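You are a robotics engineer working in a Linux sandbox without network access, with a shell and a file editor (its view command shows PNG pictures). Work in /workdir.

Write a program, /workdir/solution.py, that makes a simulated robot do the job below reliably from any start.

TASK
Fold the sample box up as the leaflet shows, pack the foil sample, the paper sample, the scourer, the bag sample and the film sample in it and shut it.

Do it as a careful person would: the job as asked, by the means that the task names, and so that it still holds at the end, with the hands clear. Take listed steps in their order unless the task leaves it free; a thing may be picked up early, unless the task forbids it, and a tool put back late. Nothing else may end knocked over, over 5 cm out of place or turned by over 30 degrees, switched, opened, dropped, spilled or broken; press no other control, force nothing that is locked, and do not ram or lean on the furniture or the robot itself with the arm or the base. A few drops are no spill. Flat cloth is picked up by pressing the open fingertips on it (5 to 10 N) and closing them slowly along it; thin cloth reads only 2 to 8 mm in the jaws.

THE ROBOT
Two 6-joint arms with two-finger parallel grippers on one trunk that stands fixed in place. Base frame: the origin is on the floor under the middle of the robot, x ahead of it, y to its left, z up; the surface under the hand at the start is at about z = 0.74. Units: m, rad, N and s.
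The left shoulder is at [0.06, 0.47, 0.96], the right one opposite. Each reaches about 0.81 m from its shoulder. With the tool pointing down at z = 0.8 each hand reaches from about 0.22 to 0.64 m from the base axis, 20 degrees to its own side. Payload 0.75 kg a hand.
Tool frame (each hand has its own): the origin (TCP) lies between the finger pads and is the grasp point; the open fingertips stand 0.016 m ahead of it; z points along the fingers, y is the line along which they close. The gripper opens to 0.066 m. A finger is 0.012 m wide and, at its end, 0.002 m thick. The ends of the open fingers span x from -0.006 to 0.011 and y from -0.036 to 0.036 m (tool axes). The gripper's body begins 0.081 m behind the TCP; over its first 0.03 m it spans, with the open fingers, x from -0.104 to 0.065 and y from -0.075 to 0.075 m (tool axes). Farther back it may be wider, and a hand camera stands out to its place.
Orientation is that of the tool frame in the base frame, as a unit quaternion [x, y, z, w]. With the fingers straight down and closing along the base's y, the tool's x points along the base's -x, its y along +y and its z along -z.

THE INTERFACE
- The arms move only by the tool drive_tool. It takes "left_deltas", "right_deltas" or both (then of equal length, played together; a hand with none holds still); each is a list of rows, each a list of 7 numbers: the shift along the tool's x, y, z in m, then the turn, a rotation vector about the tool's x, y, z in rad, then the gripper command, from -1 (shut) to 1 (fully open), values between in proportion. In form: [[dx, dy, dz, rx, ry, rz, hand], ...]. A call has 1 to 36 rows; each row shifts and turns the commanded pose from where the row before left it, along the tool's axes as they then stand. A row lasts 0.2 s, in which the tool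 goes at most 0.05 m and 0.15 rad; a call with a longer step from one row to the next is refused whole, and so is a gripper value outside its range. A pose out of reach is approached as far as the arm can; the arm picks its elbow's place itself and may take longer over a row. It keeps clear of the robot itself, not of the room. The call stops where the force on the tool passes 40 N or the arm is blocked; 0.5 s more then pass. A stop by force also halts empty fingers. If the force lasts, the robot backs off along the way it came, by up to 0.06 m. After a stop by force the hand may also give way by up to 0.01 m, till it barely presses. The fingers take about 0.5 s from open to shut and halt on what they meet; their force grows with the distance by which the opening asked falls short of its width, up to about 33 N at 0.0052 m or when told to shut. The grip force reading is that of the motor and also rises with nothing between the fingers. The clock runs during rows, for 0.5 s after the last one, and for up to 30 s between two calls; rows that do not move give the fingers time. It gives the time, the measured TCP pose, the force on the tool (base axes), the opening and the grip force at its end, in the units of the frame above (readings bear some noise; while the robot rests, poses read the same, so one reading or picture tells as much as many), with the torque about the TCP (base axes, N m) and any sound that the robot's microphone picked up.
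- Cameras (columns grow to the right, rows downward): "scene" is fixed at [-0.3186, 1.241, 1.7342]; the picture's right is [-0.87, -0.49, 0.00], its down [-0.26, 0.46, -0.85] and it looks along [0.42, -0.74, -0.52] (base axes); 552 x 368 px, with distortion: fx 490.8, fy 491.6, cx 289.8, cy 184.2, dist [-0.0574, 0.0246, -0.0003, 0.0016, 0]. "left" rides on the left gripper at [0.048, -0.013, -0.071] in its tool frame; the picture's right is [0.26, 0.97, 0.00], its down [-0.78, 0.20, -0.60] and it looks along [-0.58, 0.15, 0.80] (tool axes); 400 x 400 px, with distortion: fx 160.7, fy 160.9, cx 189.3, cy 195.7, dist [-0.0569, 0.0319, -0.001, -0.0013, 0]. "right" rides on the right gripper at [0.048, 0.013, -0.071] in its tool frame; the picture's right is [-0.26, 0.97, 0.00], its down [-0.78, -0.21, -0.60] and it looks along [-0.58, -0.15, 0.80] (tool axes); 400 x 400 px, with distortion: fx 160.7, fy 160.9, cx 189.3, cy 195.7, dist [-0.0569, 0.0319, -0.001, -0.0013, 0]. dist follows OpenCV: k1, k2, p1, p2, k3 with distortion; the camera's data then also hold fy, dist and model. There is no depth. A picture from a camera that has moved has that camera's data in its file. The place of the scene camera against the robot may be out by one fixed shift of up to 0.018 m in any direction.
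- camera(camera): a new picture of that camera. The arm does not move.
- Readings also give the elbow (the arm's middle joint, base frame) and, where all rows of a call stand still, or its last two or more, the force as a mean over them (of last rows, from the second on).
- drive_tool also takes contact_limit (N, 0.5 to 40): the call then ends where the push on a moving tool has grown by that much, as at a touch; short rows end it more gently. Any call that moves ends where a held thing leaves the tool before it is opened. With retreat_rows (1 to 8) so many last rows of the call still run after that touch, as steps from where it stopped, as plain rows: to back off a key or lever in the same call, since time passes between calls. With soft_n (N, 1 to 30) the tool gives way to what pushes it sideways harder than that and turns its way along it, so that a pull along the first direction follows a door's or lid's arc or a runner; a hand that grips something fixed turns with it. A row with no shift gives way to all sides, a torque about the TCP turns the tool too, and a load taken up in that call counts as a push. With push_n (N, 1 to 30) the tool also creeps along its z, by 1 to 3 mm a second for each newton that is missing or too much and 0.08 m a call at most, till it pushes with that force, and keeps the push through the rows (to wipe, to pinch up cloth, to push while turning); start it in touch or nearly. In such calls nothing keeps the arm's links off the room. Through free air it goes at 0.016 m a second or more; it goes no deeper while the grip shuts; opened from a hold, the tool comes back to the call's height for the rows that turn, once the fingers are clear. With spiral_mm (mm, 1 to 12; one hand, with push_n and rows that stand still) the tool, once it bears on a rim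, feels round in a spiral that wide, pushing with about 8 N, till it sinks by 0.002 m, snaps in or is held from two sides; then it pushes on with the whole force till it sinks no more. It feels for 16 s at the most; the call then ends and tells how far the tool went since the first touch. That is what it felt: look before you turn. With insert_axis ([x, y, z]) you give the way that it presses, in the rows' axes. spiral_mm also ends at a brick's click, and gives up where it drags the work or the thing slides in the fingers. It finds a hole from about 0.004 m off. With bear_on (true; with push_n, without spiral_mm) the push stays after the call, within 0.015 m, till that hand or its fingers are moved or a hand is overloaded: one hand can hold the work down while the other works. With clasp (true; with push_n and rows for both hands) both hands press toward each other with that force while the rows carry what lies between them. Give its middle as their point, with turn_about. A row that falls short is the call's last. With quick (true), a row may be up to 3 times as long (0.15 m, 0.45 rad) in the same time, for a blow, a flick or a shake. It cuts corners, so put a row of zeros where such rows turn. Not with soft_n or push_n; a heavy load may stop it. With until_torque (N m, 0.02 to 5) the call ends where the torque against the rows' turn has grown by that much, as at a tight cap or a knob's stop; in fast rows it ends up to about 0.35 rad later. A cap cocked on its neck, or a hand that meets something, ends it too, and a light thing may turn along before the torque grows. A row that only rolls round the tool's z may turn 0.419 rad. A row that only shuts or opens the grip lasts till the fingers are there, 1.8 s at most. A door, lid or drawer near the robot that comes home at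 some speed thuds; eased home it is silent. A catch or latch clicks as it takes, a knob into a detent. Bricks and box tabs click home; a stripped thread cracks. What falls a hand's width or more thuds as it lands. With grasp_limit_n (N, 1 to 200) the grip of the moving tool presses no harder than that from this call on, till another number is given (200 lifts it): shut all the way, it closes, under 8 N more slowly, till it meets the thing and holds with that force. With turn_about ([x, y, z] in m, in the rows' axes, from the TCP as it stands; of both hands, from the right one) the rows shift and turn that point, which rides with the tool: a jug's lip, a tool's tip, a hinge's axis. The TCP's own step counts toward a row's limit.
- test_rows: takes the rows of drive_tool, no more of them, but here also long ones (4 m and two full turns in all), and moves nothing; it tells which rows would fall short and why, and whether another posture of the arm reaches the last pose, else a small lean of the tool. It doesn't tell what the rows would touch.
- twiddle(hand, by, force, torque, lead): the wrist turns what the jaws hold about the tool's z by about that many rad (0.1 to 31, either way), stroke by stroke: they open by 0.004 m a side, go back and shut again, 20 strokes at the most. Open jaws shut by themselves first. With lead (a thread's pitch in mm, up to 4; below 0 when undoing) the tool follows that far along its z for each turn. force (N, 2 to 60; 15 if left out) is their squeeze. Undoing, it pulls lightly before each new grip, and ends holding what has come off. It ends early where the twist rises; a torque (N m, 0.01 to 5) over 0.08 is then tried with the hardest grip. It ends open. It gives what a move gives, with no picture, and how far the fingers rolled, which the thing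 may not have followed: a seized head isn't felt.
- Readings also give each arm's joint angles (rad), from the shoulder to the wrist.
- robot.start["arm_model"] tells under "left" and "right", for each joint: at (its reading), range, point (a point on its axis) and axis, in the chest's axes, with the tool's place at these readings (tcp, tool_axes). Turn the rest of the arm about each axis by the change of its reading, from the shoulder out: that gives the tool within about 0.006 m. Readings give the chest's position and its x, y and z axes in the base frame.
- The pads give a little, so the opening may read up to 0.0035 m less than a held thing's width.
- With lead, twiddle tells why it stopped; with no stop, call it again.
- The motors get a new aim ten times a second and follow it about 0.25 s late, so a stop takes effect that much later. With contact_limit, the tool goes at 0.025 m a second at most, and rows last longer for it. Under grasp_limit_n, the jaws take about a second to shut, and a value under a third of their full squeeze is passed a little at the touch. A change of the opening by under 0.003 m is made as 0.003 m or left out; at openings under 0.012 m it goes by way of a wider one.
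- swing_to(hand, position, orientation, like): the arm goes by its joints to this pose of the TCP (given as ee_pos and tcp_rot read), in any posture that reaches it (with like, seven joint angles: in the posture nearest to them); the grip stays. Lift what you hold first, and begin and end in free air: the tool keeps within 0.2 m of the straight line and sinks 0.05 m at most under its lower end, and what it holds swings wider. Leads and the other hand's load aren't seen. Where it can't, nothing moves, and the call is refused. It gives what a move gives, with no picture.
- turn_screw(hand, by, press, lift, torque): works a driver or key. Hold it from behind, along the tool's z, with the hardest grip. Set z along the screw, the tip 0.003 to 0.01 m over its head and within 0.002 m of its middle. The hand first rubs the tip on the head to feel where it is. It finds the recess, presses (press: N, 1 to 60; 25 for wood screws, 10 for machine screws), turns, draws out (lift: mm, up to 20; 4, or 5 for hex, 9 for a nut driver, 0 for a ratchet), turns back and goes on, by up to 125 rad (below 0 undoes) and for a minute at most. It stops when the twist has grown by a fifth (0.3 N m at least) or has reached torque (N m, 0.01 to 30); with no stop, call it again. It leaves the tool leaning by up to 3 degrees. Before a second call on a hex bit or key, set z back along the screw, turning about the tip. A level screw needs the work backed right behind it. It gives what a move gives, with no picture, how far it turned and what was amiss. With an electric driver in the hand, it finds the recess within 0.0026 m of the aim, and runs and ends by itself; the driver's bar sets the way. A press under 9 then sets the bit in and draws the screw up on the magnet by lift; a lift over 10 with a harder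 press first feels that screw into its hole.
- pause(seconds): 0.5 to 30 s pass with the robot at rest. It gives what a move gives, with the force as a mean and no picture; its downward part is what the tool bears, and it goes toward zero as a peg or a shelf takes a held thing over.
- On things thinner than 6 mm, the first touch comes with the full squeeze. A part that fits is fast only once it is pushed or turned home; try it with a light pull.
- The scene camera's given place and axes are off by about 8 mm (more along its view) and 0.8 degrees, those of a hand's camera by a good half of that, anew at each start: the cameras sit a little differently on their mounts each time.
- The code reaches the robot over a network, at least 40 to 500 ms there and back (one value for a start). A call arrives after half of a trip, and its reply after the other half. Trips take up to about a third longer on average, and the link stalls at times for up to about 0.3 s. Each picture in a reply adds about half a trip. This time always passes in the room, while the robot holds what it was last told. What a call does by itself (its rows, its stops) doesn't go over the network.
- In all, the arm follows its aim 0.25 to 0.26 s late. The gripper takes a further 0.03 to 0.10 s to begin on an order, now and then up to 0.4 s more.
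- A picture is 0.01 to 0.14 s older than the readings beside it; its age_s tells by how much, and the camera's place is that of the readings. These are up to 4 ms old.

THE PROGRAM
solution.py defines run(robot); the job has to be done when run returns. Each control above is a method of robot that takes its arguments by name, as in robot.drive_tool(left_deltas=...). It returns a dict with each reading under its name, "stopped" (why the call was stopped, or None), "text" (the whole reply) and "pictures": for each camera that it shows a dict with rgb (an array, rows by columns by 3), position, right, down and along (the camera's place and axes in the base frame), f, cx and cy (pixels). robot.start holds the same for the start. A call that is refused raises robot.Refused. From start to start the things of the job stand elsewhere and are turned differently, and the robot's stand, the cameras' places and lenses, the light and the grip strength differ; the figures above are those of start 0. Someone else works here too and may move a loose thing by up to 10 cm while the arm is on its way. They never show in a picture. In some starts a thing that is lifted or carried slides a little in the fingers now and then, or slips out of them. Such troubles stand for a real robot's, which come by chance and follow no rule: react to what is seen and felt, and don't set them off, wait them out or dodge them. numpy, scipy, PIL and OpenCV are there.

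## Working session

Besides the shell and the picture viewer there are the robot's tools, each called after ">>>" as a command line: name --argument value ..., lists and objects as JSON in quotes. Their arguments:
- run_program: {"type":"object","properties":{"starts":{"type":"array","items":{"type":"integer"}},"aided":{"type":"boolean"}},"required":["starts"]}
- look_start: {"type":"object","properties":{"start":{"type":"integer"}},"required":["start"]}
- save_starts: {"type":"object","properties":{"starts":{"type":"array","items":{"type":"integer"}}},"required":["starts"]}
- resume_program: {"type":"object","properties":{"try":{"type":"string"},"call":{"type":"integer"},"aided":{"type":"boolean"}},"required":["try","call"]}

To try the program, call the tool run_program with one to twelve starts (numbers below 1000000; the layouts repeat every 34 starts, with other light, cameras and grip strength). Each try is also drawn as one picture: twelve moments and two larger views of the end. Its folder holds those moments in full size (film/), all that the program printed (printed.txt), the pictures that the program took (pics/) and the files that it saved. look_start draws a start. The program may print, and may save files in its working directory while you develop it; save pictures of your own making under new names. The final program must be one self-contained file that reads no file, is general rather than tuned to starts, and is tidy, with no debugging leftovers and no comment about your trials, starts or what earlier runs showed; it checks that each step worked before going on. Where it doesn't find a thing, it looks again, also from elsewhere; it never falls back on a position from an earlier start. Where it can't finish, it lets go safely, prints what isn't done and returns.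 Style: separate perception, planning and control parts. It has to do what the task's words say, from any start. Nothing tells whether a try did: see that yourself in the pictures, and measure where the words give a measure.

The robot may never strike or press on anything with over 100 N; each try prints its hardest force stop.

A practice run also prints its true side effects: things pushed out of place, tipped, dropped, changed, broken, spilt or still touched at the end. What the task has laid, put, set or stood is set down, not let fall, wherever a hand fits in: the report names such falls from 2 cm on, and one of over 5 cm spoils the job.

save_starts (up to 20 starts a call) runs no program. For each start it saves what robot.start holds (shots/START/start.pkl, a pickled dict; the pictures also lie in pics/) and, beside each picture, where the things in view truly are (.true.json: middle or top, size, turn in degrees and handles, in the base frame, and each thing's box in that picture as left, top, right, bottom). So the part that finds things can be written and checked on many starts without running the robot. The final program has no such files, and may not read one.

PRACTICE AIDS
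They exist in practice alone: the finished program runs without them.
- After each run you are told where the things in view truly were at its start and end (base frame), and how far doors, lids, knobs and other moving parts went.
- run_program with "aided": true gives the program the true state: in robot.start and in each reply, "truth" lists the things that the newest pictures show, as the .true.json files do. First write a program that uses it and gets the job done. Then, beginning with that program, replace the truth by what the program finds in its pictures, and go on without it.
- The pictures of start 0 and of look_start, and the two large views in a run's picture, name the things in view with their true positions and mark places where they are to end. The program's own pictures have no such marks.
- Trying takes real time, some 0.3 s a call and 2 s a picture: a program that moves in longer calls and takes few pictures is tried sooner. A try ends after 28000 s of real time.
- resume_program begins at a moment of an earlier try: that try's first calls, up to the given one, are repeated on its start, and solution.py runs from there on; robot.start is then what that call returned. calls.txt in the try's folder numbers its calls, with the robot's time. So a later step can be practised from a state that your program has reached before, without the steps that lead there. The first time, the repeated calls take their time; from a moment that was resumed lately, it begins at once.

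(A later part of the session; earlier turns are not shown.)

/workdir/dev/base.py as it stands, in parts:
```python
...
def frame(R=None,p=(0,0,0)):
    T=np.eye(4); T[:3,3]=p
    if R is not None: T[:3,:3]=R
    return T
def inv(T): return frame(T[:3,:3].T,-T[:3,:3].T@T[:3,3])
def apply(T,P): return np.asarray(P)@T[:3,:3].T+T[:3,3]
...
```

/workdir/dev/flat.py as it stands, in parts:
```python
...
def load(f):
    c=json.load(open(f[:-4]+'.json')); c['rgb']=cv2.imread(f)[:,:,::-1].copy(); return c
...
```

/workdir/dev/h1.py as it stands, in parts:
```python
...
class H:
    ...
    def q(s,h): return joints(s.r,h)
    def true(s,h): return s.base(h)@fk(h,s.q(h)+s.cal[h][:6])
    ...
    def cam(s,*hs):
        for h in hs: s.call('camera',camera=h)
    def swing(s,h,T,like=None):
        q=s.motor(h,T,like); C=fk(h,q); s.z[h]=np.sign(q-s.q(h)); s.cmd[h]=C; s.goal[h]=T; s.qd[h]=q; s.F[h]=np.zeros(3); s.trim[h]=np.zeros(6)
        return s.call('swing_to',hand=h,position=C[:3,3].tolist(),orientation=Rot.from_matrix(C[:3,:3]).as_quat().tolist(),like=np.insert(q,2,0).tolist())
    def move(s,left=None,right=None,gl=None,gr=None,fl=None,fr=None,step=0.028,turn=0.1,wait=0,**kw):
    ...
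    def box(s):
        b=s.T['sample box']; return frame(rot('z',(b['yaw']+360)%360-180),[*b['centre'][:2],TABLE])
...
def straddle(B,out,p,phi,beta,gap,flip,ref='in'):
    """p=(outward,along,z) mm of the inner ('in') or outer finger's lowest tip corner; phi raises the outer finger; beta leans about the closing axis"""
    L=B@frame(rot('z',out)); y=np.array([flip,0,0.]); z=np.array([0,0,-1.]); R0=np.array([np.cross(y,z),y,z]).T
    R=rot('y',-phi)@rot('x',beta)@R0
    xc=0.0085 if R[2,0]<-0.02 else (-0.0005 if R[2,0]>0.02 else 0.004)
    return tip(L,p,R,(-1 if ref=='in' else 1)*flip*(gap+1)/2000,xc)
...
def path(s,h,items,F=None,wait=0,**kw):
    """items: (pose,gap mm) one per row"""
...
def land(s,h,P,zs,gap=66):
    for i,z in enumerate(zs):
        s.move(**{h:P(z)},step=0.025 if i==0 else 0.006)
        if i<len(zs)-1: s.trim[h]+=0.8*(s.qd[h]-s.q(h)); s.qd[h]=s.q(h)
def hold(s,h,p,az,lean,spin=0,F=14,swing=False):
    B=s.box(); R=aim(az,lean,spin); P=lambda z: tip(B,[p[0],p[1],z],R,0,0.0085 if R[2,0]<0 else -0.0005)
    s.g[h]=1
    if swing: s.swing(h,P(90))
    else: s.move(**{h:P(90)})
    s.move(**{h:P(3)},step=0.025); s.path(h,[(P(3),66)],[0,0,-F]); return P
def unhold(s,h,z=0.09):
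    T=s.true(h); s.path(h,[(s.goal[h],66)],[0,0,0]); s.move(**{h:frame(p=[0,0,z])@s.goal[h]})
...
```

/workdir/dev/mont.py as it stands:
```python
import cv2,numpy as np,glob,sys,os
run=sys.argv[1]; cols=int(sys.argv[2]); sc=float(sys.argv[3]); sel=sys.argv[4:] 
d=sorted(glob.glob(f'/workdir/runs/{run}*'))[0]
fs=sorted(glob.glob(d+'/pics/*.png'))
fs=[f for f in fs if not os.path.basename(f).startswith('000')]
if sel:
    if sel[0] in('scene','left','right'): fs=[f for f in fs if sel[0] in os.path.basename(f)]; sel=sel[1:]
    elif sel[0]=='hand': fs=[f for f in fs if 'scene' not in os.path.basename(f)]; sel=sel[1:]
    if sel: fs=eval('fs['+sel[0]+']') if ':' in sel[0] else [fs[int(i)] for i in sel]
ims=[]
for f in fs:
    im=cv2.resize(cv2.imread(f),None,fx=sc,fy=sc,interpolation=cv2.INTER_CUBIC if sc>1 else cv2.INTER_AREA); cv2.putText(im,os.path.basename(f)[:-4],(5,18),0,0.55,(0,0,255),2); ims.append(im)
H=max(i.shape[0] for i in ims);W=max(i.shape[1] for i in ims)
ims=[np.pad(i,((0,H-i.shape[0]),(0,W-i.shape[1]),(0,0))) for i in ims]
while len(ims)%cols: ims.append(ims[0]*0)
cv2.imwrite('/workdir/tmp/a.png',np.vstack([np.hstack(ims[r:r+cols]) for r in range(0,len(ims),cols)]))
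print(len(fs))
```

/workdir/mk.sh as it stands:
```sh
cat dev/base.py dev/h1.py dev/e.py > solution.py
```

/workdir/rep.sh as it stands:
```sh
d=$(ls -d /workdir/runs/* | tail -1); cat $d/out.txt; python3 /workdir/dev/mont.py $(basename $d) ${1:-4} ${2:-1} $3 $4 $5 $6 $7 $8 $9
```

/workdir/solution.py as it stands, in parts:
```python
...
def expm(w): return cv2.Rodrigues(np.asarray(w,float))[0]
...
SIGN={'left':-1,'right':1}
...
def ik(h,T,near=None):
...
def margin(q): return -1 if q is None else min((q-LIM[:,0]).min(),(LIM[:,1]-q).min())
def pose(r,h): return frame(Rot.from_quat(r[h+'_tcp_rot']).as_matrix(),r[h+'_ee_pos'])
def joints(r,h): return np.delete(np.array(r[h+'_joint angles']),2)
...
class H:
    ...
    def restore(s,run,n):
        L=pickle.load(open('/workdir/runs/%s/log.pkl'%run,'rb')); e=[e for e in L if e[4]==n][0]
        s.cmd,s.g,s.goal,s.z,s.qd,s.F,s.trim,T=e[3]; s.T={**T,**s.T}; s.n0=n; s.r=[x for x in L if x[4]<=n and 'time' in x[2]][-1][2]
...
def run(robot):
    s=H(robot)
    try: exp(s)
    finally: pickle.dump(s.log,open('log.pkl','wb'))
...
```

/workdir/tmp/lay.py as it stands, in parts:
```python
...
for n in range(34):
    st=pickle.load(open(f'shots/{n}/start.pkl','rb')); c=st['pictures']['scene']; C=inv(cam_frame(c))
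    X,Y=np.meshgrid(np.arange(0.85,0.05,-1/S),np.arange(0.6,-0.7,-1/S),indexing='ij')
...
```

```bash
cd /workdir; grep -c push_n runs/0*/solution.py; for r in 006_start8 007_start8 008_start8 009_start8 010_start8; do echo == $r; sed -n '/^def exp/,$p' runs/$r/solution.py | head -24 | cut -c1-230; head -14 runs/$r/out.txt | cut -c1-200; done
```

```text
runs/003_start8/solution.py:0
runs/004_start8/solution.py:0
runs/005_start5/solution.py:0
runs/005_start8/solution.py:0
runs/006_start8/solution.py:0
runs/007_start5/solution.py:0
runs/007_start8/solution.py:0
runs/008_start8/solution.py:0
runs/009_start8/solution.py:0
runs/010_start8/solution.py:0
runs/011_start8/solution.py:0
runs/012_start8/solution.py:0
runs/013_start8/solution.py:0
runs/014_start8/solution.py:0
runs/015_start8/solution.py:0
runs/016_start8/solution.py:0
runs/017_start8/solution.py:0
runs/018_start8/solution.py:0
runs/019_start8/solution.py:0
runs/020_start8/solution.py:0
runs/021_start8/solution.py:0
runs/022_start8/solution.py:0
== 006_start8
def expm(w): return cv2.Rodrigues(np.asarray(w,float))[0]
def logm(R): return Rot.from_matrix(R).as_rotvec()
def frame(R=None,p=(0,0,0)):
    T=np.eye(4); T[:3,3]=p
    if R is not None: T[:3,:3]=R
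    return T
def inv(T): return frame(T[:3,:3].T,-T[:3,:3].T@T[:3,3])
def apply(T,P): return np.asarray(P)@T[:3,:3].T+T[:3,3]
DOWN=np.diag([-1.,1,-1])
SIGN={'left':-1,'right':1}
SHOULDER={'left':np.array([0.06,0.47,0.96]),'right':np.array([0.06,-0.47,0.96])}
UPPER=np.array([0.05955,0,0.3]); FORE=0.3; HAND=0.1998
LIM=np.array([[-3.054,3.054],[-1.815,1.2217],[0.035,3.106],[-3.054,3.054],[-1.8326,2.199],[-3.054,3.054]])
def _ry(a): c,s=np.cos(a),np.sin(a); return np.array([[c,0,s],[0,1,0],[-s,0,c]])
def _rz(a): c,s=np.cos(a),np.sin(a); return np.array([[c,-s,0],[s,c,0],[0,0,1.]])
def chain(h,q):
    s=SIGN[h]; R1=_rz(s*q[0]); p0=SHOULDER[h]
    p1=p0+R1@_ry(q[1])@UPPER; R3=R1@_ry(q[1]+q[2]); p2=p1+FORE*R3[:,2]
    R4=R3@_rz(s*q[3]); R=R4@_ry(q[4])@_rz(s*q[5])
    axes=np.array([s*R1[:,2],R1[:,1],R1[:,1],s*R3[:,2],R4[:,1],s*R[:,2]])
    return frame(R,p2+HAND*R[:,2]),np.array([p0,p0,p1,p2,p2,p2]),axes
def fk(h,q): return chain(h,q)[0]
def jac(h,q):
    T,P,A=chain(h,q); return np.vstack([np.cross(A,T[:3,3]-P).T,A.T])
/workdir/runs/006_start8 True
#13 over t19  l tip[ -3.6 212.6  62.8] err[-3.6 -2.   2.7] F[-13.   4.   2.] gap 0.0 r tip[-18.2 -36.1  40.4] err[ 1.7 -5.9  0.4] F[-13. -14.   5.] gap 0.0 box [0. 0. 1.] -179.0 0 
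#14 near t20  r tip[-17.  -32.5  19.7] err[ 2.9 -2.4  4.7] F[-4. -4.  4.] gap 0.0 box [0. 0. 1.] -179.0 0 
#15 z10 t21  r tip[-16.6 -32.   14.2] err[ 3.3 -2.   4.2] F[-2. -3.  6.] gap 0.0 box [0. 0. 1.] -179.0 0 
#16 z6 t23  r tip[-17.5 -33.1   8.5] err[ 2.4 -3.   2.6] F[ -9. -10.   6.] gap 0.0 box [0. 0. 1.] -179.0 0 
#17 z3 t24  r tip[-17.4 -32.7   6.6] err[ 2.5 -2.6  3.6] F[-6. -8.  6.] gap 0.0 box [0. 0. 1.] -179.0 0 
#18 z0 t25  r tip[-16.8 -32.2   5.5] err[ 3.  -2.2  5.5] F[-7. -8.  7.] gap 0.0 box [0. 0. 1.] -179.0 0 
#19 z-3 t27  r tip[-16.4 -31.8   4.7] err[ 3.5 -1.8  7.7] F[ -8. -10.   9.] gap 0.0 box [1. 1. 1.] -179.0 0 
#20 z-6 t28  r tip[-15.3 -30.2   5.3] err[ 4.5 -0.3 11.3] F[ -8. -10.  11.] gap 0.0 box [2. 2. 1.] -179.0 0 
#21 z-9 t30  r tip[-14.8 -29.8   4.5] err[ 4.9  0.1 13.4] F[-6. -7. 14.] gap 0.0 box [2. 3. 1.] -179.0 0 
#22 z-12 t31  r tip[-14.  -28.6   5. ] err[ 5.7  1.2 16.9] F[ -9. -10.  16.] gap 0.0 box [3. 4. 1.] -179.0 0 
#23 z-15 t32  r tip[-13.1 -27.4   5. ] err[ 6.5  2.3 19.9] F[-12. -13.  20.] gap 0.0 box [3. 5. 1.] -179.0 0 
#24 near t34  l tip[  1.7 211.5  25.7] err[ 1.6 -3.2  5.6] F[1. 1. 6.] gap 0.0 box [4. 5. 1.] -179.0 0 
STOP stopped in row 2 (left hand): the force on the tool changed by as much as was asked; the commanded pose now lies on the row's line, as far along as the tool got []
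== 007_start8
def expm(w): return cv2.Rodrigues(np.asarray(w,float))[0]
def logm(R): return Rot.from_matrix(R).as_rotvec()
def frame(R=None,p=(0,0,0)):
    T=np.eye(4); T[:3,3]=p
    if R is not None: T[:3,:3]=R
    return T
def inv(T): return frame(T[:3,:3].T,-T[:3,:3].T@T[:3,3])
def apply(T,P): return np.asarray(P)@T[:3,:3].T+T[:3,3]
DOWN=np.diag([-1.,1,-1])
SIGN={'left':-1,'right':1}
SHOULDER={'left':np.array([0.06,0.47,0.96]),'right':np.array([0.06,-0.47,0.96])}
UPPER=np.array([0.05955,0,0.3]); FORE=0.3; HAND=0.1998
LIM=np.array([[-3.054,3.054],[-1.815,1.2217],[0.035,3.106],[-3.054,3.054],[-1.8326,2.199],[-3.054,3.054]])
def _ry(a): c,s=np.cos(a),np.sin(a); return np.array([[c,0,s],[0,1,0],[-s,0,c]])
def _rz(a): c,s=np.cos(a),np.sin(a); return np.array([[c,-s,0],[s,c,0],[0,0,1.]])
def chain(h,q):
    s=SIGN[h]; R1=_rz(s*q[0]); p0=SHOULDER[h]
    p1=p0+R1@_ry(q[1])@UPPER; R3=R1@_ry(q[1]+q[2]); p2=p1+FORE*R3[:,2]
    R4=R3@_rz(s*q[3]); R=R4@_ry(q[4])@_rz(s*q[5])
    axes=np.array([s*R1[:,2],R1[:,1],R1[:,1],s*R3[:,2],R4[:,1],s*R[:,2]])
    return frame(R,p2+HAND*R[:,2]),np.array([p0,p0,p1,p2,p2,p2]),axes
def fk(h,q): return chain(h,q)[0]
def jac(h,q):
    T,P,A=chain(h,q); return np.vstack([np.cross(A,T[:3,3]-P).T,A.T])
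time: 2.1
left_ee_pos: [0.3779, 0.1993, 0.9155]
left_tcp_rot: [0.412, 0.889, -0.085, 0.178]
left_ft_force: [12.3, -11.0, -1.7]
left_ft_torque: [0.28, 0.2, -0.09]
left_finger_gap: 0.0659
left_grasp_force: 0.0
left_joint angles: [0.665, 0.084, 0.0, 2.025, 0.136, 0.649, -0.297]
left_elbow: [0.1259, 0.4182, 1.254]
right_ee_pos: [0.4471, -0.3418, 0.9913]
right_tcp_rot: [0.0, 1.0, 0.0, -0.005]
right_ft_force: [-0.3, -0.5, -0.6]
right_ft_torque: [0.05, -0.21, -0.05]
right_finger_gap: 0.0659
== 008_start8
def expm(w): return cv2.Rodrigues(np.asarray(w,float))[0]
def logm(R): return Rot.from_matrix(R).as_rotvec()
def frame(R=None,p=(0,0,0)):
    T=np.eye(4); T[:3,3]=p
    if R is not None: T[:3,:3]=R
    return T
def inv(T): return frame(T[:3,:3].T,-T[:3,:3].T@T[:3,3])
def apply(T,P): return np.asarray(P)@T[:3,:3].T+T[:3,3]
DOWN=np.diag([-1.,1,-1])
SIGN={'left':-1,'right':1}
SHOULDER={'left':np.array([0.06,0.47,0.96]),'right':np.array([0.06,-0.47,0.96])}
UPPER=np.array([0.05955,0,0.3]); FORE=0.3; HAND=0.1998
LIM=np.array([[-3.054,3.054],[-1.815,1.2217],[0.035,3.106],[-3.054,3.054],[-1.8326,2.199],[-3.054,3.054]])
def _ry(a): c,s=np.cos(a),np.sin(a); return np.array([[c,0,s],[0,1,0],[-s,0,c]])
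def _rz(a): c,s=np.cos(a),np.sin(a); return np.array([[c,-s,0],[s,c,0],[0,0,1.]])
def chain(h,q):
    s=SIGN[h]; R1=_rz(s*q[0]); p0=SHOULDER[h]
    p1=p0+R1@_ry(q[1])@UPPER; R3=R1@_ry(q[1]+q[2]); p2=p1+FORE*R3[:,2]
    R4=R3@_rz(s*q[3]); R=R4@_ry(q[4])@_rz(s*q[5])
    axes=np.array([s*R1[:,2],R1[:,1],R1[:,1],s*R3[:,2],R4[:,1],s*R[:,2]])
    return frame(R,p2+HAND*R[:,2]),np.array([p0,p0,p1,p2,p2,p2]),axes
def fk(h,q): return chain(h,q)[0]
def jac(h,q):
    T,P,A=chain(h,q); return np.vstack([np.cross(A,T[:3,3]-P).T,A.T])
[[-1.     0.     0.   ]
 [-0.     0.819 -0.574]
 [-0.    -0.574 -0.819]] 0.0335 [ 0.357  0.437  1.913  0.886  0.76  -0.279]
#5 near t7  r tip(-11 28 23) err(-1 -2 -2) F(-15 -19 3) g0 box (0 0 1) -179.0 0 
#8 near t11  r tip(-9 31 28) err(1 0 3) F(-12 -14 0) g0 box (0 0 1) -179.0 0 
#9 on t13  r tip(-9 30 6) err(1 0 2) F(-14 -16 6) g0 box (0 0 1) -179.0 0 
#10 press t14  r tip(-8 29 6) err(2 -1 2) F(-8 -8 17) g0 box (-0 -1 1) -179.0 0 
#11 near t15  l tip(-1 217 12) err(-0 1 -1) F(-12 6 6) g66 box (-0 -1 1) -179.0 0 fw=0 wt=-0 iw=-0
#14 near t19  l tip(-0 216 11) err(-0 1 -1) F(13 -6 -10) g66 box (-0 -1 1) -179.0 0 fw=0 wt=-0 iw=-0
#15 down t21  l tip(-1 219 1) err(-1 3 1) F(-13 5 10) g66 box (-0 -1 1) -179.0 0 fw=0 wt=-0 iw=-0
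#16 in t22  l tip(1 216 0) err(1 6 0) F(-16 11 13) g66 box (-0 -1 1) -179.0 0 fw=0 wt=-0 iw=-0
#17 in t23  l tip(2 215 0) err(3 9 0) F(-12 13 10) g66 box (-0 -1 1) -179.0 0 fw=0 wt=-0 iw=-0
#18 in t25  l tip(3 210 -0) err(3 10 -0) F(-14 13 11) g66 box (-0 -1 1) -179.0 0 fw=0 wt=-0 iw=-0
#19 in t26  l tip(4 205 1) err(5 10 1) F(-14 16 14) g66 box (-0 -1 1) -179.0 0 fw=0 wt=-0 iw=-0
== 009_start8
def expm(w): return cv2.Rodrigues(np.asarray(w,float))[0]
def logm(R): return Rot.from_matrix(R).as_rotvec()
def frame(R=None,p=(0,0,0)):
    T=np.eye(4); T[:3,3]=p
    if R is not None: T[:3,:3]=R
    return T
def inv(T): return frame(T[:3,:3].T,-T[:3,:3].T@T[:3,3])
def apply(T,P): return np.asarray(P)@T[:3,:3].T+T[:3,3]
DOWN=np.diag([-1.,1,-1])
SIGN={'left':-1,'right':1}
SHOULDER={'left':np.array([0.06,0.47,0.96]),'right':np.array([0.06,-0.47,0.96])}
UPPER=np.array([0.05955,0,0.3]); FORE=0.3; HAND=0.1998
LIM=np.array([[-3.054,3.054],[-1.815,1.2217],[0.035,3.106],[-3.054,3.054],[-1.8326,2.199],[-3.054,3.054]])
def _ry(a): c,s=np.cos(a),np.sin(a); return np.array([[c,0,s],[0,1,0],[-s,0,c]])
def _rz(a): c,s=np.cos(a),np.sin(a); return np.array([[c,-s,0],[s,c,0],[0,0,1.]])
def chain(h,q):
    s=SIGN[h]; R1=_rz(s*q[0]); p0=SHOULDER[h]
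    p1=p0+R1@_ry(q[1])@UPPER; R3=R1@_ry(q[1]+q[2]); p2=p1+FORE*R3[:,2]
    R4=R3@_rz(s*q[3]); R=R4@_ry(q[4])@_rz(s*q[5])
    axes=np.array([s*R1[:,2],R1[:,1],R1[:,1],s*R3[:,2],R4[:,1],s*R[:,2]])
    return frame(R,p2+HAND*R[:,2]),np.array([p0,p0,p1,p2,p2,p2]),axes
def fk(h,q): return chain(h,q)[0]
def jac(h,q):
    T,P,A=chain(h,q); return np.vstack([np.cross(A,T[:3,3]-P).T,A.T])
#11 press t17  r tip(1 19 7) err(0 -0 2) F(-5 1 18) g0 box (1 1 1) -179.0 0 
#15 near t24  l tip(25 212 8) err(0 0 0) F(-12 6 7) g66 box (1 1 1) -179.0 0 fw=0 wt=-0 iw=-0
#16 down t25  l tip(25 211 1) err(-0 1 1) F(-14 5 8) g66 box (1 -0 1) -179.0 0 fw=0 wt=-0 iw=-0
#17 in t27  l tip(27 210 1) err(2 5 1) F(-13 9 11) g66 box (1 -0 1) -179.0 0 fw=0 wt=-0 iw=-0
#18 in t28  l tip(28 205 1) err(3 5 1) F(-13 10 12) g66 box (0 0 1) -179.0 0 fw=0 wt=-0 iw=-0
#19 in t29  l tip(29 202 1) err(4 7 1) F(-14 12 11) g66 box (1 -0 1) -179.0 0 fw=0 wt=-0 iw=-0
#20 in t31  l tip(31 201 1) err(6 11 1) F(-15 15 13) g66 box (1 -1 1) -180.0 0 fw=0 wt=-0 iw=-0
#21 in t32  l tip(35 197 2) err(10 17 1) F(-14 22 13) g66 box (2 -4 1) 180.0 0 fw=0 wt=-0 iw=-0
#23 up t34  l tip(35 197 1) err(9 17 -2) F(7 14 -8) g66 box (2 -4 1) 180.0 0 fw=0 wt=-0 iw=-0
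#24 up t36  l tip(34 197 4) err(9 19 -4) F(10 15 -11) g66 box (2 -4 1) 180.0 0 fw=1 wt=0 iw=0
#25 up t37  l tip(35 197 9) err(10 21 -6) F(-3 18 -8) g66 box (2 -4 1) 180.0 0 fw=1 wt=3 iw=3
#26 up t39  l tip(23 170 23) err(-2 0 -2) F(-3 1 -8) g66 box (3 -5 1) 179.0 0 fw=0 wt=-0 iw=0
#27 up t41  l tip(24 165 34) err(-1 -0 -1) F(-0 0 -10) g66 box (3 -5 1) 179.0 0 fw=0 wt=-0 iw=0
#29 back t43  l tip(25 230 60) err(-0 -0 -0) F(14 -3 -9) g66 box (3 -5 1) 179.0 0 fw=0 wt=-0 iw=0
== 010_start8
def expm(w): return cv2.Rodrigues(np.asarray(w,float))[0]
def logm(R): return Rot.from_matrix(R).as_rotvec()
def frame(R=None,p=(0,0,0)):
    T=np.eye(4); T[:3,3]=p
    if R is not None: T[:3,:3]=R
    return T
def inv(T): return frame(T[:3,:3].T,-T[:3,:3].T@T[:3,3])
def apply(T,P): return np.asarray(P)@T[:3,:3].T+T[:3,3]
DOWN=np.diag([-1.,1,-1])
SIGN={'left':-1,'right':1}
SHOULDER={'left':np.array([0.06,0.47,0.96]),'right':np.array([0.06,-0.47,0.96])}
UPPER=np.array([0.05955,0,0.3]); FORE=0.3; HAND=0.1998
LIM=np.array([[-3.054,3.054],[-1.815,1.2217],[0.035,3.106],[-3.054,3.054],[-1.8326,2.199],[-3.054,3.054]])
def _ry(a): c,s=np.cos(a),np.sin(a); return np.array([[c,0,s],[0,1,0],[-s,0,c]])
def _rz(a): c,s=np.cos(a),np.sin(a); return np.array([[c,-s,0],[s,c,0],[0,0,1.]])
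def chain(h,q):
    s=SIGN[h]; R1=_rz(s*q[0]); p0=SHOULDER[h]
    p1=p0+R1@_ry(q[1])@UPPER; R3=R1@_ry(q[1]+q[2]); p2=p1+FORE*R3[:,2]
    R4=R3@_rz(s*q[3]); R=R4@_ry(q[4])@_rz(s*q[5])
    axes=np.array([s*R1[:,2],R1[:,1],R1[:,1],s*R3[:,2],R4[:,1],s*R[:,2]])
    return frame(R,p2+HAND*R[:,2]),np.array([p0,p0,p1,p2,p2,p2]),axes
def fk(h,q): return chain(h,q)[0]
def jac(h,q):
    T,P,A=chain(h,q); return np.vstack([np.cross(A,T[:3,3]-P).T,A.T])
#45 arc t65  l tip(34 173 46) err(8 11 3) F(1 10 -4) g66 box (4 -7 1) 179.0 0 fw=0 wt=16 iw=35
#46 arc t66  l tip(27 156 52) err(2 1 4) F(-1 1 -6) g66 box (4 -7 1) 179.0 0 fw=0 wt=1 iw=17
#47 arc t68  l tip(26 148 54) err(1 -0 2) F(-4 3 -6) g66 box (4 -7 1) 179.0 0 fw=0 wt=1 iw=17
#48 back t70  l tip(24 214 61) err(-0 -1 1) F(14 -4 -10) g66 box (4 -7 1) 179.0 0 fw=-0 wt=1 iw=17
#49 rest t74  l tip(23 215 61) err(-2 0 1) F(12 -4 -10) g66 box (4 -7 1) 179.0 0 fw=-0 wt=1 iw=17
#54 push t80  l tip(24 194 7) err(-1 9 -3) F(-20 14 8) g0 box (4 -7 1) 179.0 0 fw=-0 wt=0 iw=15
#55 push t81  l tip(26 190 16) err(2 14 -4) F(-9 16 -5) g0 box (5 -8 1) 178.0 0 fw=-0 wt=3 iw=23
#56 push t83  l tip(30 172 37) err(5 12 7) F(-11 16 4) g0 box (6 -9 1) 178.0 0 fw=-0 wt=10 iw=44
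#57 push t85  l tip(28 149 37) err(3 4 2) F(-13 11 7) g0 box (6 -9 1) 178.0 0 fw=-0 wt=14 iw=68
#58 push t86  l tip(28 137 35) err(3 7 -0) F(-14 14 5) g0 box (6 -9 1) 178.0 0 fw=3 wt=14 iw=82
#59 back t88  l tip(23 200 33) err(-2 -0 -2) F(15 -6 -10) g0 box (6 -9 1) 178.0 0 fw=1 wt=4 iw=40
#60 rest t99  l tip(22 201 35) err(-3 1 -0) F(8 -3 -6) g0 box (6 -9 1) 178.0 0 fw=1 wt=4 iw=40
#65 push t107  l tip(28 153 36) err(3 3 1) F(-14 11 7) g0 box (8 -7 1) 177.0 0 fw=-0 wt=9 iw=70
#66 push t109  l tip(27 136 33) err(2 6 -2) F(-15 14 6) g0 box (8 -7 1) 177.0 0 fw=1 wt=12 iw=89
```

```bash
cd /workdir; cat > dev/e.py <<'E'
def exp(s):
    s.cam("scene"); hold(s,"left",(0,20),-90,15,0,F=10,swing=True); s.move(left=frame(p=[-0.035,0.0,0])@s.goal["left"],step=0.01); s.goal["left"]=s.true("left"); s.qd["left"]=s.q("left"); unhold(s,"left")
    def zz(h,sg,part,w):
        T=inv(s.box())@s.true(h); g=s.r[h+'_finger_gap']/2+.0005
        P=[min((apply(T,[a,b*g,.016])*1000 for a in (-.0005,.0085)),key=lambda p:p[2]) for b in (sg,-sg)]; al=s.T[part]['now']
        return ' | B%.0f,%.1f A%.0f,%.1f g%.1f/%.0f a%.0f'%(P[0][0],P[0][2]-w*np.sin(np.radians(al)),P[1][0],P[1][2],g*2000-1,s.r[h+'_grasp_force'],al)
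    def trial(h,out,hinge,w,along,beta,flip,part,lim,press,pn,first=False):
        B=s.box(); s.trim[h]*=0; z=lambda:zz(h,flip,part,w)
        def Q(u,z,phi): return straddle(B,out,[hinge+u,along,z],phi,beta,66,flip,'out')
        s.g[h]=1
        if first: s.swing(h,Q(w+5,70,-6)); s.cam(h)
        land(s,h,lambda z:Q(w+4,z,-6),(18,8,0.5))
        s.move(**{h:Q(w-2,0.5,-6)},step=0.002); t='lim%d press%d pn%d'%(lim,press,pn)+z()
        a=67-w+2
        def P(z,phi,gap=66): return straddle(B,out,[hinge-a,along,z],phi,beta,gap,flip)
        kw={'push_n':press} if pn else {}
        s.path(h,[(P(5,-4.5),66),(P(3,-3),66)])
        if pn: s.path(h,[(P(3,-3),66)],wait=8,**kw)
        else: s.path(h,[(P(3,-3),66)],[0,0,-press])
        t+=z()
        s.path(h,[(P(3,-3),0)],wait=4,grasp_limit_n=lim,**kw); t+=z()
        for ps in (np.arange(-2,3),np.arange(3,11)):
            s.path(h,[(P(3,p,64),0) for p in ps],**kw); t+=z()
            if s.r[h+'_finger_gap']<0.057: break
        else: s.path(h,[(P(3,p,64),0) for p in (6,2,-2)])
        s.path(h,[(P(4,-2,66),66),(P(20,-2,66),66),(P(45,-2,66),66)],[0,0,0])
        if pn: s.swing(h,Q(w+5,50,-6))
        s.p(t,np.round(apply(inv(B),s.box()[:3,3])[:2]*1000))
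    sets=[(7,13,0),(10,17,0),(7,12,1),(11,18,1)]*3
    for i,p in enumerate(sets): trial('left',0,109,55.4,40,-12,1,'left side',*p,first=i==0)
E
sh mk.sh
```

```text
(no output)
```

>>> run_program --starts '[8]' --aided true

```text
start 8: the program crashed; ended at 10 s after 7 calls; force stops 0; side effects: none; picture: runs/023_start8/film.png
truly, at the start (base frame, m): sample box middle [0.435, 0.021, 0.741], turned -179.0 degrees; foil sample middle [0.352, 0.297, 0.751], turned -5.0 degrees; sample box inside top [0.435, 0.019, 0.743], turned -179.0 degrees; paper sample middle [0.37, 0.386, 0.751], turned -163.0 degrees; scourer middle [0.618, -0.522, 0.751], turned 153.0 degrees; bag sample middle [0.338, -0.469, 0.753], turned 20.0 degrees; film sample middle [0.549, -0.414, 0.753], turned 32.0 degrees; sample box lid flap middle [0.439, -0.315, 0.741], turned to 0.0 degrees (shut 90.0, open 0.0); sample box lid middle [0.437, -0.208, 0.741], turned to 0.0 degrees (shut 90.0, open 0.0); sample box left lid wing middle [0.563, -0.21, 0.741], turned to 0.0 degrees (shut 90.0, open 0.0); sample box right lid wing middle [0.311, -0.213, 0.741], turned to 0.0 degrees (shut 90.0, open 0.0); sample box right side middle [0.298, 0.019, 0.741], turned to 0.0 degrees (shut 90.0, open 0.0); sample box right front ear middle [0.297, 0.134, 0.741], turned to -0.0 degrees (shut 90.0, open 0.0); sample box back wall middle [0.436, -0.096, 0.741], turned to -0.0 degrees (shut 90.0, open 0.0); sample box front wall middle [0.433, 0.137, 0.741], turned to -0.0 degrees (shut 90.0, open 0.0); sample box right back ear middle [0.3, -0.096, 0.741], turned to 0.0 degrees (shut 90.0, open 0.0)
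truly, at the end (base frame, m): sample box middle [0.409, 0.029, 0.742], turned -178.0 degrees; foil sample middle [0.352, 0.297, 0.751], turned -5.0 degrees; sample box inside top [0.409, 0.027, 0.743], turned -178.0 degrees; paper sample middle [0.37, 0.386, 0.751], turned -163.0 degrees; scourer middle [0.618, -0.522, 0.751], turned 153.0 degrees; bag sample middle [0.338, -0.469, 0.753], turned 20.0 degrees; film sample middle [0.549, -0.414, 0.753], turned 32.0 degrees; sample box front wall middle [0.404, 0.146, 0.742], turned to 0.0 degrees (shut 90.0, open 0.0); sample box wall top middle [0.403, 0.176, 0.742], turned to 0.0 degrees (shut 90.0, open 0.0); sample box back wall middle [0.414, -0.088, 0.741], turned to -0.0 degrees (shut 90.0, open 0.0); sample box right side middle [0.272, 0.023, 0.742], turned to 0.0 degrees (shut 90.0, open 0.0); sample box left side middle [0.546, 0.035, 0.742], turned to 0.0 degrees (shut 90.0, open 0.0); sample box inner wall middle [0.401, 0.207, 0.742], turned to 0.0 degrees (shut 90.0, open 0.0); sample box right front ear middle [0.268, 0.138, 0.742], turned to 0.0 degrees (shut 90.0, open 0.0); sample box left front ear middle [0.54, 0.15, 0.742], turned to 0.0 degrees (shut 90.0, open 0.0); sample box right back ear middle [0.278, -0.092, 0.742], turned to 0.0 degrees (shut 90.0, open 0.0)
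truly, parts that move: sample box lid flap turns from 90 (shut) to 0 (open) degrees: 0 at the start, 0 to 0 on the way, 0 at the end; sample box lid turns from 90 (shut) to 0 (open) degrees: 0 at the start, 0 to 0 on the way, 0 at the end; sample box left lid wing turns from 90 (shut) to 0 (open) degrees: 0 at the start, 0 to 0 on the way, 0 at the end; sample box right lid wing turns from 90 (shut) to 0 (open) degrees: 0 at the start, 0 to 0 on the way, 0 at the end; sample box right side turns from 90 (shut) to 0 (open) degrees: 0 at the start, 0 to 0 on the way, 0 at the end; sample box right front ear turns from 90 (shut) to 0 (open) degrees: -0 at the start, -0 to -0 on the way, 0 at the end; sample box back wall turns from 90 (shut) to 0 (open) degrees: -0 at the start, -0 to -0 on the way, -0 at the end; sample box front wall turns from 90 (shut) to 0 (open) degrees: -0 at the start, -0 to -0 on the way, 0 at the end
Traceback (most recent call last):
  File "solution.py", line 156, in run
    try: exp(s)
         ~~~^^^
  File "solution.py", line 273, in exp
    for i,p in enumerate(sets): trial('left',0,109,55.4,40,-12,1,'left side',*p,first=i==0)
                                ~~~~~^^^^^^^^^^^^^^^^^^^^^^^^^^^^^^^^^^^^^^^^^^^^^^^^^^^^^^
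  File "solution.py", line 254, in trial
    if first: s.swing(h,Q(w+5,70,-6)); s.cam(h)
              ~~~~~~~^^^^^^^^^^^^^^^^
  File "solution.py", line 108, in swing
    q=s.motor(h,T,like); C=fk(h,q); s.z[h]=np.sign(q-s.q(h)); s.cmd[h]=C; s.goal[h]=T; s.qd[h]=q; s.F[h]=np.zeros(3); s.trim[h]=np.zeros(6)
  File "solution.py", line 98, in motor
    if q is None or margin(q-s.cal[h][:6])<0.01: raise Exception('unreachable %s %s %s'%(h,T[:3,3],q))
                                                 ^^^^^^^^^^^^^^^^^^^^^^^^^^^^^^^^^^^^^^^^^^^^^^^^^^^^^
Exception: unreachable left [0.546 0.069 0.831] None
```

```bash
cd /workdir; sh rep.sh 3 1 | cut -c1-260
```

```text
1
```

```bash
cd /workdir; cat > dev/dry.py <<'E'
"""dry run of solution.py on a kinematic mock: python3 dev/dry.py X Y YAW  (or RUN CALL to take the state from a log)"""
import sys,json,pickle,os,copy
src=open('/workdir/solution.py').read(); os.makedirs('/workdir/tmp/dry',exist_ok=True); os.chdir('/workdir/tmp/dry'); exec(src)
class Mock:
    class Refused(Exception): pass
    def __init__(s):
        st=pickle.load(open('/workdir/shots/8/start.pkl','rb')); T={}
        for k in ('scene','left','right'):
            for t in json.load(open(f'/workdir/shots/8/pics/000_{k}.true.json'))['things']: T[t['name']]=t
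        if len(sys.argv)==4: T['sample box']['centre']=[float(sys.argv[1]),float(sys.argv[2]),.741]; T['sample box']['yaw']=float(sys.argv[3])-180
        else:
            L=pickle.load(open('/workdir/runs/%s/log.pkl'%sys.argv[1],'rb')); n=int(sys.argv[2]); e=[e for e in L if e[4]==n][0]; st={**st,**[x for x in L if x[4]<=n and 'time' in x[2]][-1][2]}
            T.update({t['name']:t for t in e[3][7].values()})
        st['truth']=list(T.values()); s.start=st; s.r=dict(st); s.cmd={h:pose(st,h) for h in SIGN}; s.q={h:joints(st,h) for h in SIGN}; s.t=0; s.minap=9
    def put(s,h):
        q=ik(h,s.cmd[h],s.q[h])
        if q is None or margin(q)<0: print('MOCK out of reach',h,s.cmd[h][:3,3]); return
        s.q[h]=q; s.r[h+'_joint angles']=np.insert(q,2,0); s.r[h+'_ee_pos']=s.cmd[h][:3,3]; s.r[h+'_tcp_rot']=Rot.from_matrix(s.cmd[h][:3,:3]).as_quat()
    def rep(s): return {**s.r,'stopped':None,'text':'','time':s.t,'pictures':{}}
    def drive_tool(s,left_deltas=None,right_deltas=None,**k):
        for h,rows in (('left',left_deltas),('right',right_deltas)):
            for r in rows or []:
                q0=s.q[h]; s.cmd[h]=s.cmd[h]@frame(expm(r[3:6]),r[:3]); s.put(h)
                if np.abs(s.q[h]-q0).max()>0.45: print('MOCK jump',h,np.round(s.q[h]-q0,2),np.round(s.q[h],2))
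                s.r[h+'_finger_gap']=0.06 if 'grasp_limit_n' in k or (r[6]<-.99 and s.r[h+'_finger_gap']==0.06) else (r[6]+1)*.033
        s.t+=0.5+0.2*len(left_deltas or right_deltas); return s.rep()
    def swing_to(s,hand,position,orientation,like=None):
        s.cmd[hand]=frame(Rot.from_quat(orientation).as_matrix(),position)
        if like: s.q[hand]=np.delete(np.array(like),2)
        s.put(hand); s.t+=2; return s.rep()
    def camera(s,camera): return s.rep()
    def pause(s,seconds): return s.rep()
m=Mock(); run(m); print('dry ok',round(m.t))
E
sed -i 's/\[-0.035,0.0,0\]/[-0.06,0.0,0]/; s/55.4,40,-12/55.4,55,-15/; s/Q(w+5,70,-6)/Q(w+5,55,-4)/' dev/e.py; sh mk.sh; python3 dev/dry.py 0.39 0.03 2 2>&1 | tail -5
```

```text
  File "<string>", line 273, in exp
  File "<string>", line 256, in trial
  File "<string>", line 251, in <lambda>
  File "<string>", line 248, in zz
KeyError: 'left side'
```

```bash
cd /workdir; python3 - <<'E'
s=open('dev/dry.py').read()
s=s.replace("        st['truth']=","        for n in ['front wall','wall top','inner wall','back wall','lid','lid flap']+[a+b for a in ('left ','right ') for b in ('side','front ear','back ear','lid wing')]: T.setdefault('sample box '+n,dict(name='sample box '+n,now=0))\n        st['truth']=")
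open('dev/dry.py','w').write(s)
E
python3 dev/dry.py 0.395 0.03 2 2>&1 | tail -5
```

```text
dry ok 195
```

>>> run_program --starts '[8]' --aided true

```text
start 8: the program ran to its end; ended at 262 s after 130 calls; force stops 0; side effects: none; picture: runs/024_start8/film.png
truly, at the start (base frame, m): sample box middle [0.435, 0.021, 0.741], turned -179.0 degrees; foil sample middle [0.352, 0.297, 0.751], turned -5.0 degrees; sample box inside top [0.435, 0.019, 0.743], turned -179.0 degrees; paper sample middle [0.37, 0.386, 0.751], turned -163.0 degrees; scourer middle [0.618, -0.522, 0.751], turned 153.0 degrees; bag sample middle [0.338, -0.469, 0.753], turned 20.0 degrees; film sample middle [0.549, -0.414, 0.753], turned 32.0 degrees; sample box lid flap middle [0.439, -0.315, 0.741], turned to 0.0 degrees (shut 90.0, open 0.0); sample box lid middle [0.437, -0.208, 0.741], turned to 0.0 degrees (shut 90.0, open 0.0); sample box left lid wing middle [0.563, -0.21, 0.741], turned to 0.0 degrees (shut 90.0, open 0.0); sample box right lid wing middle [0.311, -0.213, 0.741], turned to 0.0 degrees (shut 90.0, open 0.0); sample box right side middle [0.298, 0.019, 0.741], turned to 0.0 degrees (shut 90.0, open 0.0); sample box right front ear middle [0.297, 0.134, 0.741], turned to -0.0 degrees (shut 90.0, open 0.0); sample box back wall middle [0.436, -0.096, 0.741], turned to -0.0 degrees (shut 90.0, open 0.0); sample box front wall middle [0.433, 0.137, 0.741], turned to -0.0 degrees (shut 90.0, open 0.0); sample box right back ear middle [0.3, -0.096, 0.741], turned to 0.0 degrees (shut 90.0, open 0.0)
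truly, at the end (base frame, m): sample box middle [0.357, -0.041, 0.742], turned -160.0 degrees; foil sample middle [0.352, 0.297, 0.751], turned -5.0 degrees; paper sample middle [0.37, 0.386, 0.751], turned -163.0 degrees; scourer middle [0.618, -0.522, 0.751], turned 153.0 degrees; bag sample middle [0.338, -0.469, 0.753], turned 20.0 degrees; film sample middle [0.549, -0.414, 0.753], turned 32.0 degrees; sample box left front ear middle [0.446, 0.113, 0.742], turned to 0.1 degrees (shut 90.0, open 0.0); sample box left side middle [0.485, 0.005, 0.742], turned to 0.5 degrees (shut 90.0, open 0.0); sample box front wall middle [0.317, 0.069, 0.742], turned to 0.0 degrees (shut 90.0, open 0.0); sample box wall top middle [0.307, 0.098, 0.742], turned to -0.0 degrees (shut 90.0, open 0.0); sample box inner wall middle [0.296, 0.126, 0.742], turned to 0.0 degrees (shut 90.0, open 0.0); sample box left back ear middle [0.524, -0.103, 0.742], turned to 0.0 degrees (shut 90.0, open 0.0); sample box back wall middle [0.397, -0.151, 0.742], turned to -0.0 degrees (shut 90.0, open 0.0); sample box lid flap middle [0.471, -0.357, 0.742], turned to 0.0 degrees (shut 90.0, open 0.0); sample box lid middle [0.434, -0.256, 0.741], turned to 0.0 degrees (shut 90.0, open 0.0); sample box right lid wing middle [0.317, -0.302, 0.742], turned to 0.0 degrees (shut 90.0, open 0.0)
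truly, parts that move: sample box lid flap turns from 90 (shut) to 0 (open) degrees: 0 at the start, 0 to 0 on the way, 0 at the end; sample box lid turns from 90 (shut) to 0 (open) degrees: 0 at the start, 0 to 0 on the way, 0 at the end; sample box left lid wing turns from 90 (shut) to 0 (open) degrees: 0 at the start, 0 to 0 on the way, 0 at the end; sample box right lid wing turns from 90 (shut) to 0 (open) degrees: 0 at the start, 0 to 0 on the way, 0 at the end; sample box right side turns from 90 (shut) to 0 (open) degrees: 0 at the start, 0 to 0 on the way, 0 at the end; sample box right front ear turns from 90 (shut) to 0 (open) degrees: -0 at the start, -0 to -0 on the way, 0 at the end; sample box back wall turns from 90 (shut) to 0 (open) degrees: -0 at the start, -0 to -0 on the way, -0 at the end; sample box front wall turns from 90 (shut) to 0 (open) degrees: -0 at the start, -0 to -0 on the way, 0 at the end
```

```bash
cd /workdir; sh rep.sh 3 1 | cut -c1-260
```

```text
lim7 press13 pn0 | B164,0.9 A98,7.8 g65.9/0 a-0 | B165,0.8 A98,2.7 g65.9/0 a0 | B164,0.4 A103,2.3 g61.0/5 a0 | B163,0.4 A102,2.2 g60.5/8 a5 | B144,9.2 A105,2.7 g39.2/0 a0 [-8.  2.]
lim10 press17 pn0 | B165,0.5 A98,7.7 g65.9/0 a0 | B166,1.4 A99,2.9 g65.9/0 a0 | B164,0.6 A101,2.0 g62.4/9 a0 | B155,3.8 A102,2.4 g52.4/0 a1 [-4.  5.]
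lim7 press12 pn1 | B165,-0.3 A98,7.7 g65.9/0 a1 | B168,-0.1 A101,2.2 g65.9/0 a1 | B164,-0.2 A101,2.0 g62.1/4 a1 | B164,0.3 A102,2.3 g61.6/8 a6 | B145,11.2 A102,2.2 g42.7/0 a0 [ -1. -11.]
lim11 press18 pn1 | B165,0.8 A99,7.7 g65.9/1 a-0 | B168,1.4 A101,1.9 g65.9/1 a0 | B165,2.7 A103,2.7 g60.8/9 a0 | B153,5.8 A103,1.7 g48.9/2 a0 [ -4. -15.]
lim7 press13 pn0 | B165,0.0 A98,7.3 g65.9/1 a-0 | B165,0.4 A98,2.4 g65.9/0 a0 | B164,0.5 A100,2.5 g62.9/5 a0 | B164,1.9 A102,2.9 g61.3/4 a4 | B138,6.7 A103,2.0 g33.8/0 a1 [-7.  2.]
lim10 press17 pn0 | B164,-0.6 A98,7.2 g65.9/0 a1 | B167,-0.4 A100,2.3 g65.9/0 a1 | B164,0.1 A107,2.4 g56.2/8 a1 | B164,0.2 A107,2.4 g55.9/8 a5 [-5.  4.]
lim7 press12 pn1 | B165,-0.0 A98,7.5 g65.9/0 a0 | B167,-0.3 A100,1.9 g65.9/1 a0 | B163,-0.5 A100,1.6 g62.4/5 a1 | B163,0.3 A101,2.1 g61.3/7 a6 | B144,11.2 A102,2.5 g41.6/0 a0 [ -0. -13.]
lim11 press18 pn1 | B164,0.9 A98,7.9 g65.6/0 a0 | B167,0.7 A100,2.2 g65.9/1 a0 | B164,0.7 A101,2.1 g62.6/9 a0 | B150,5.2 A103,2.4 g45.9/2 a1 [ -3. -16.]
lim7 press13 pn0 | B165,-0.4 A98,7.1 g65.9/0 a1 | B164,-0.4 A98,2.3 g65.9/0 a1 | B164,-0.4 A100,1.8 g63.5/6 a1 | B165,1.1 A101,3.1 g62.4/8 a5 | B143,8.6 A103,2.4 g39.4/0 a0 [-6.  3.]
lim10 press17 pn0 | B165,-0.7 A98,6.8 g65.9/0 a0 | B164,-0.1 A97,2.3 g65.9/0 a0 | B164,0.0 A99,2.3 g64.5/8 a0 | B163,0.2 A99,2.3 g63.5/8 a6 | B145,9.9 A101,2.8 g43.5/0 a0 [-6.  3.]
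lim7 press12 pn1 | B165,0.7 A99,7.9 g65.9/0 a0 | B165,-0.4 A98,1.8 g65.9/0 a0 | B165,-0.3 A99,1.9 g64.5/4 a0 | B163,-0.2 A99,1.6 g63.2/6 a6 | B147,11.3 A100,2.3 g46.2/0 a0 [ -1. -12.]
lim11 press18 pn1 | B165,0.2 A98,7.2 g65.9/0 a0 | B165,0.7 A98,2.1 g65.9/0 a0 | B163,0.2 A100,1.6 g62.1/9 a0 | B132,3.5 A105,2.2 g26.2/1 a0 [ -2. -16.]
2
```

```bash
cd /workdir; cat > dev/e.py <<'E'
def exp(s):
    s.cam("scene"); hold(s,"left",(0,20),-90,0,0,F=10,swing=True); s.move(left=frame(p=[-0.09,0.02,0])@s.goal["left"],step=0.01); s.goal["left"]=s.true("left"); s.qd["left"]=s.q("left"); unhold(s,"left")
    def zz(h,sg,part,w):
        T=inv(s.box())@s.true(h); g=s.r[h+'_finger_gap']/2+.0005
        P=[min((apply(T,[a,b*g,.016])*1000 for a in (-.0005,.0085)),key=lambda p:p[2]) for b in (sg,-sg)]; al=s.T[part]['now']
        return ' | B%.1f A%.0f,%.1f g%.1f/%.0f a%.0f'%(P[0][2]-w*np.sin(np.radians(al)),P[1][0],P[1][2],g*2000-1,s.r[h+'_grasp_force'],al)
    def trial(h,out,hinge,w,along,beta,flip,part,lim,press,pn,fast,first=False):
        B=s.box(); s.trim[h]*=0; z=lambda:zz(h,flip,part,w); a=67-w-3
        def P(z,phi,gap=66): return straddle(B,out,[hinge-a,along,z],phi,beta,gap,flip)
        s.g[h]=1
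        if first: s.swing(h,P(60,-3)); s.cam(h)
        land(s,h,lambda z:P(z,-3),(20,10,3)); t='l%d p%d pn%d f%d'%(lim,press,pn,fast)
        kw={'push_n':press} if pn else {}
        if pn: s.path(h,[(P(3,-3),66)],wait=8,**kw)
        else: s.path(h,[(P(3,-3),66)],[0,0,-press])
        s.path(h,[(P(3,-3,63),0)],wait=4,grasp_limit_n=lim,**kw); t+=z()
        for ps in ((np.arange(-2,3),np.arange(3,11)) if not fast else ((-2,0,2),(5,8,11))):
            s.path(h,[(P(3,p,63),0) for p in ps],**kw); t+=z()
            if s.r[h+'_finger_gap']<0.055: break
        else: s.path(h,[(P(3,p,63),0) for p in (6,2,-2)])
        d=apply(inv(B),s.box()[:3,3])[:2]*1000
        s.path(h,[(P(4,-2,66),66),(P(20,-2,66),66),(P(45,-2,66),66)],[0,0,0])
        if pn: s.swing(h,P(50,-3))
        s.p(t,np.round(d))
    sets=[(6,13,0,0),(6,7,0,0),(4,7,0,1),(6,7,1,0),(6,13,0,1)]*3
    for i,p in enumerate(sets): trial('left',0,109,55.4,40,0,1,'left side',*p,first=i==0)
E
sh mk.sh; python3 dev/dry.py 0.36 0.04 2 2>&1 | tail -5
```

```text
dry ok 183
```

>>> run_program --starts '[8]' --aided true

```text
start 8: the program ran to its end; ended at 188 s after 123 calls; force stops 0; side effects: trial box right front ear is still touched; picture: runs/025_start8/film.png
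truly, at the start (base frame, m): sample box middle [0.435, 0.021, 0.741], turned -179.0 degrees; foil sample middle [0.352, 0.297, 0.751], turned -5.0 degrees; sample box inside top [0.435, 0.019, 0.743], turned -179.0 degrees; paper sample middle [0.37, 0.386, 0.751], turned -163.0 degrees; scourer middle [0.618, -0.522, 0.751], turned 153.0 degrees; bag sample middle [0.338, -0.469, 0.753], turned 20.0 degrees; film sample middle [0.549, -0.414, 0.753], turned 32.0 degrees; sample box lid flap middle [0.439, -0.315, 0.741], turned to 0.0 degrees (shut 90.0, open 0.0); sample box lid middle [0.437, -0.208, 0.741], turned to 0.0 degrees (shut 90.0, open 0.0); sample box left lid wing middle [0.563, -0.21, 0.741], turned to 0.0 degrees (shut 90.0, open 0.0); sample box right lid wing middle [0.311, -0.213, 0.741], turned to 0.0 degrees (shut 90.0, open 0.0); sample box right side middle [0.298, 0.019, 0.741], turned to 0.0 degrees (shut 90.0, open 0.0); sample box right front ear middle [0.297, 0.134, 0.741], turned to -0.0 degrees (shut 90.0, open 0.0); sample box back wall middle [0.436, -0.096, 0.741], turned to -0.0 degrees (shut 90.0, open 0.0); sample box front wall middle [0.433, 0.137, 0.741], turned to -0.0 degrees (shut 90.0, open 0.0); sample box right back ear middle [0.3, -0.096, 0.741], turned to 0.0 degrees (shut 90.0, open 0.0)
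truly, at the end (base frame, m): sample box middle [0.272, -0.007, 0.742], turned -157.0 degrees; foil sample middle [0.352, 0.297, 0.751], turned -5.0 degrees; sample box inside top [0.272, -0.009, 0.743], turned -157.0 degrees; paper sample middle [0.37, 0.386, 0.751], turned -163.0 degrees; scourer middle [0.618, -0.522, 0.751], turned 153.0 degrees; bag sample middle [0.338, -0.469, 0.753], turned 20.0 degrees; film sample middle [0.549, -0.414, 0.753], turned 32.0 degrees; sample box left side middle [0.397, 0.047, 0.742], turned to 0.0 degrees (shut 90.0, open 0.0); sample box left front ear middle [0.352, 0.152, 0.742], turned to 0.1 degrees (shut 90.0, open 0.0); sample box left back ear middle [0.442, -0.059, 0.742], turned to 0.0 degrees (shut 90.0, open 0.0); sample box front wall middle [0.226, 0.1, 0.742], turned to 0.1 degrees (shut 90.0, open 0.0); sample box wall top middle [0.214, 0.129, 0.742], turned to -0.0 degrees (shut 90.0, open 0.0); sample box inner wall middle [0.202, 0.156, 0.742], turned to 0.0 degrees (shut 90.0, open 0.0); sample box back wall middle [0.318, -0.114, 0.741], turned to -0.0 degrees (shut 90.0, open 0.0); sample box lid flap middle [0.404, -0.315, 0.742], turned to 0.0 degrees (shut 90.0, open 0.0); sample box left lid wing middle [0.479, -0.17, 0.742], turned to 0.0 degrees (shut 90.0, open 0.0)
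truly, parts that move: sample box lid flap turns from 90 (shut) to 0 (open) degrees: 0 at the start, 0 to 0 on the way, 0 at the end; sample box lid turns from 90 (shut) to 0 (open) degrees: 0 at the start, 0 to 0 on the way, 0 at the end; sample box left lid wing turns from 90 (shut) to 0 (open) degrees: 0 at the start, 0 to 0 on the way, 0 at the end; sample box right lid wing turns from 90 (shut) to 0 (open) degrees: 0 at the start, 0 to 0 on the way, 0 at the end; sample box right side turns from 90 (shut) to 0 (open) degrees: 0 at the start, 0 to 0 on the way, -0 at the end; sample box right front ear turns from 90 (shut) to 0 (open) degrees: -0 at the start, -0 to -0 on the way, 0 at the end; sample box back wall turns from 90 (shut) to 0 (open) degrees: -0 at the start, -0 to -0 on the way, -0 at the end; sample box front wall turns from 90 (shut) to 0 (open) degrees: -0 at the start, -0 to 0.1 on the way, 0.1 at the end
```

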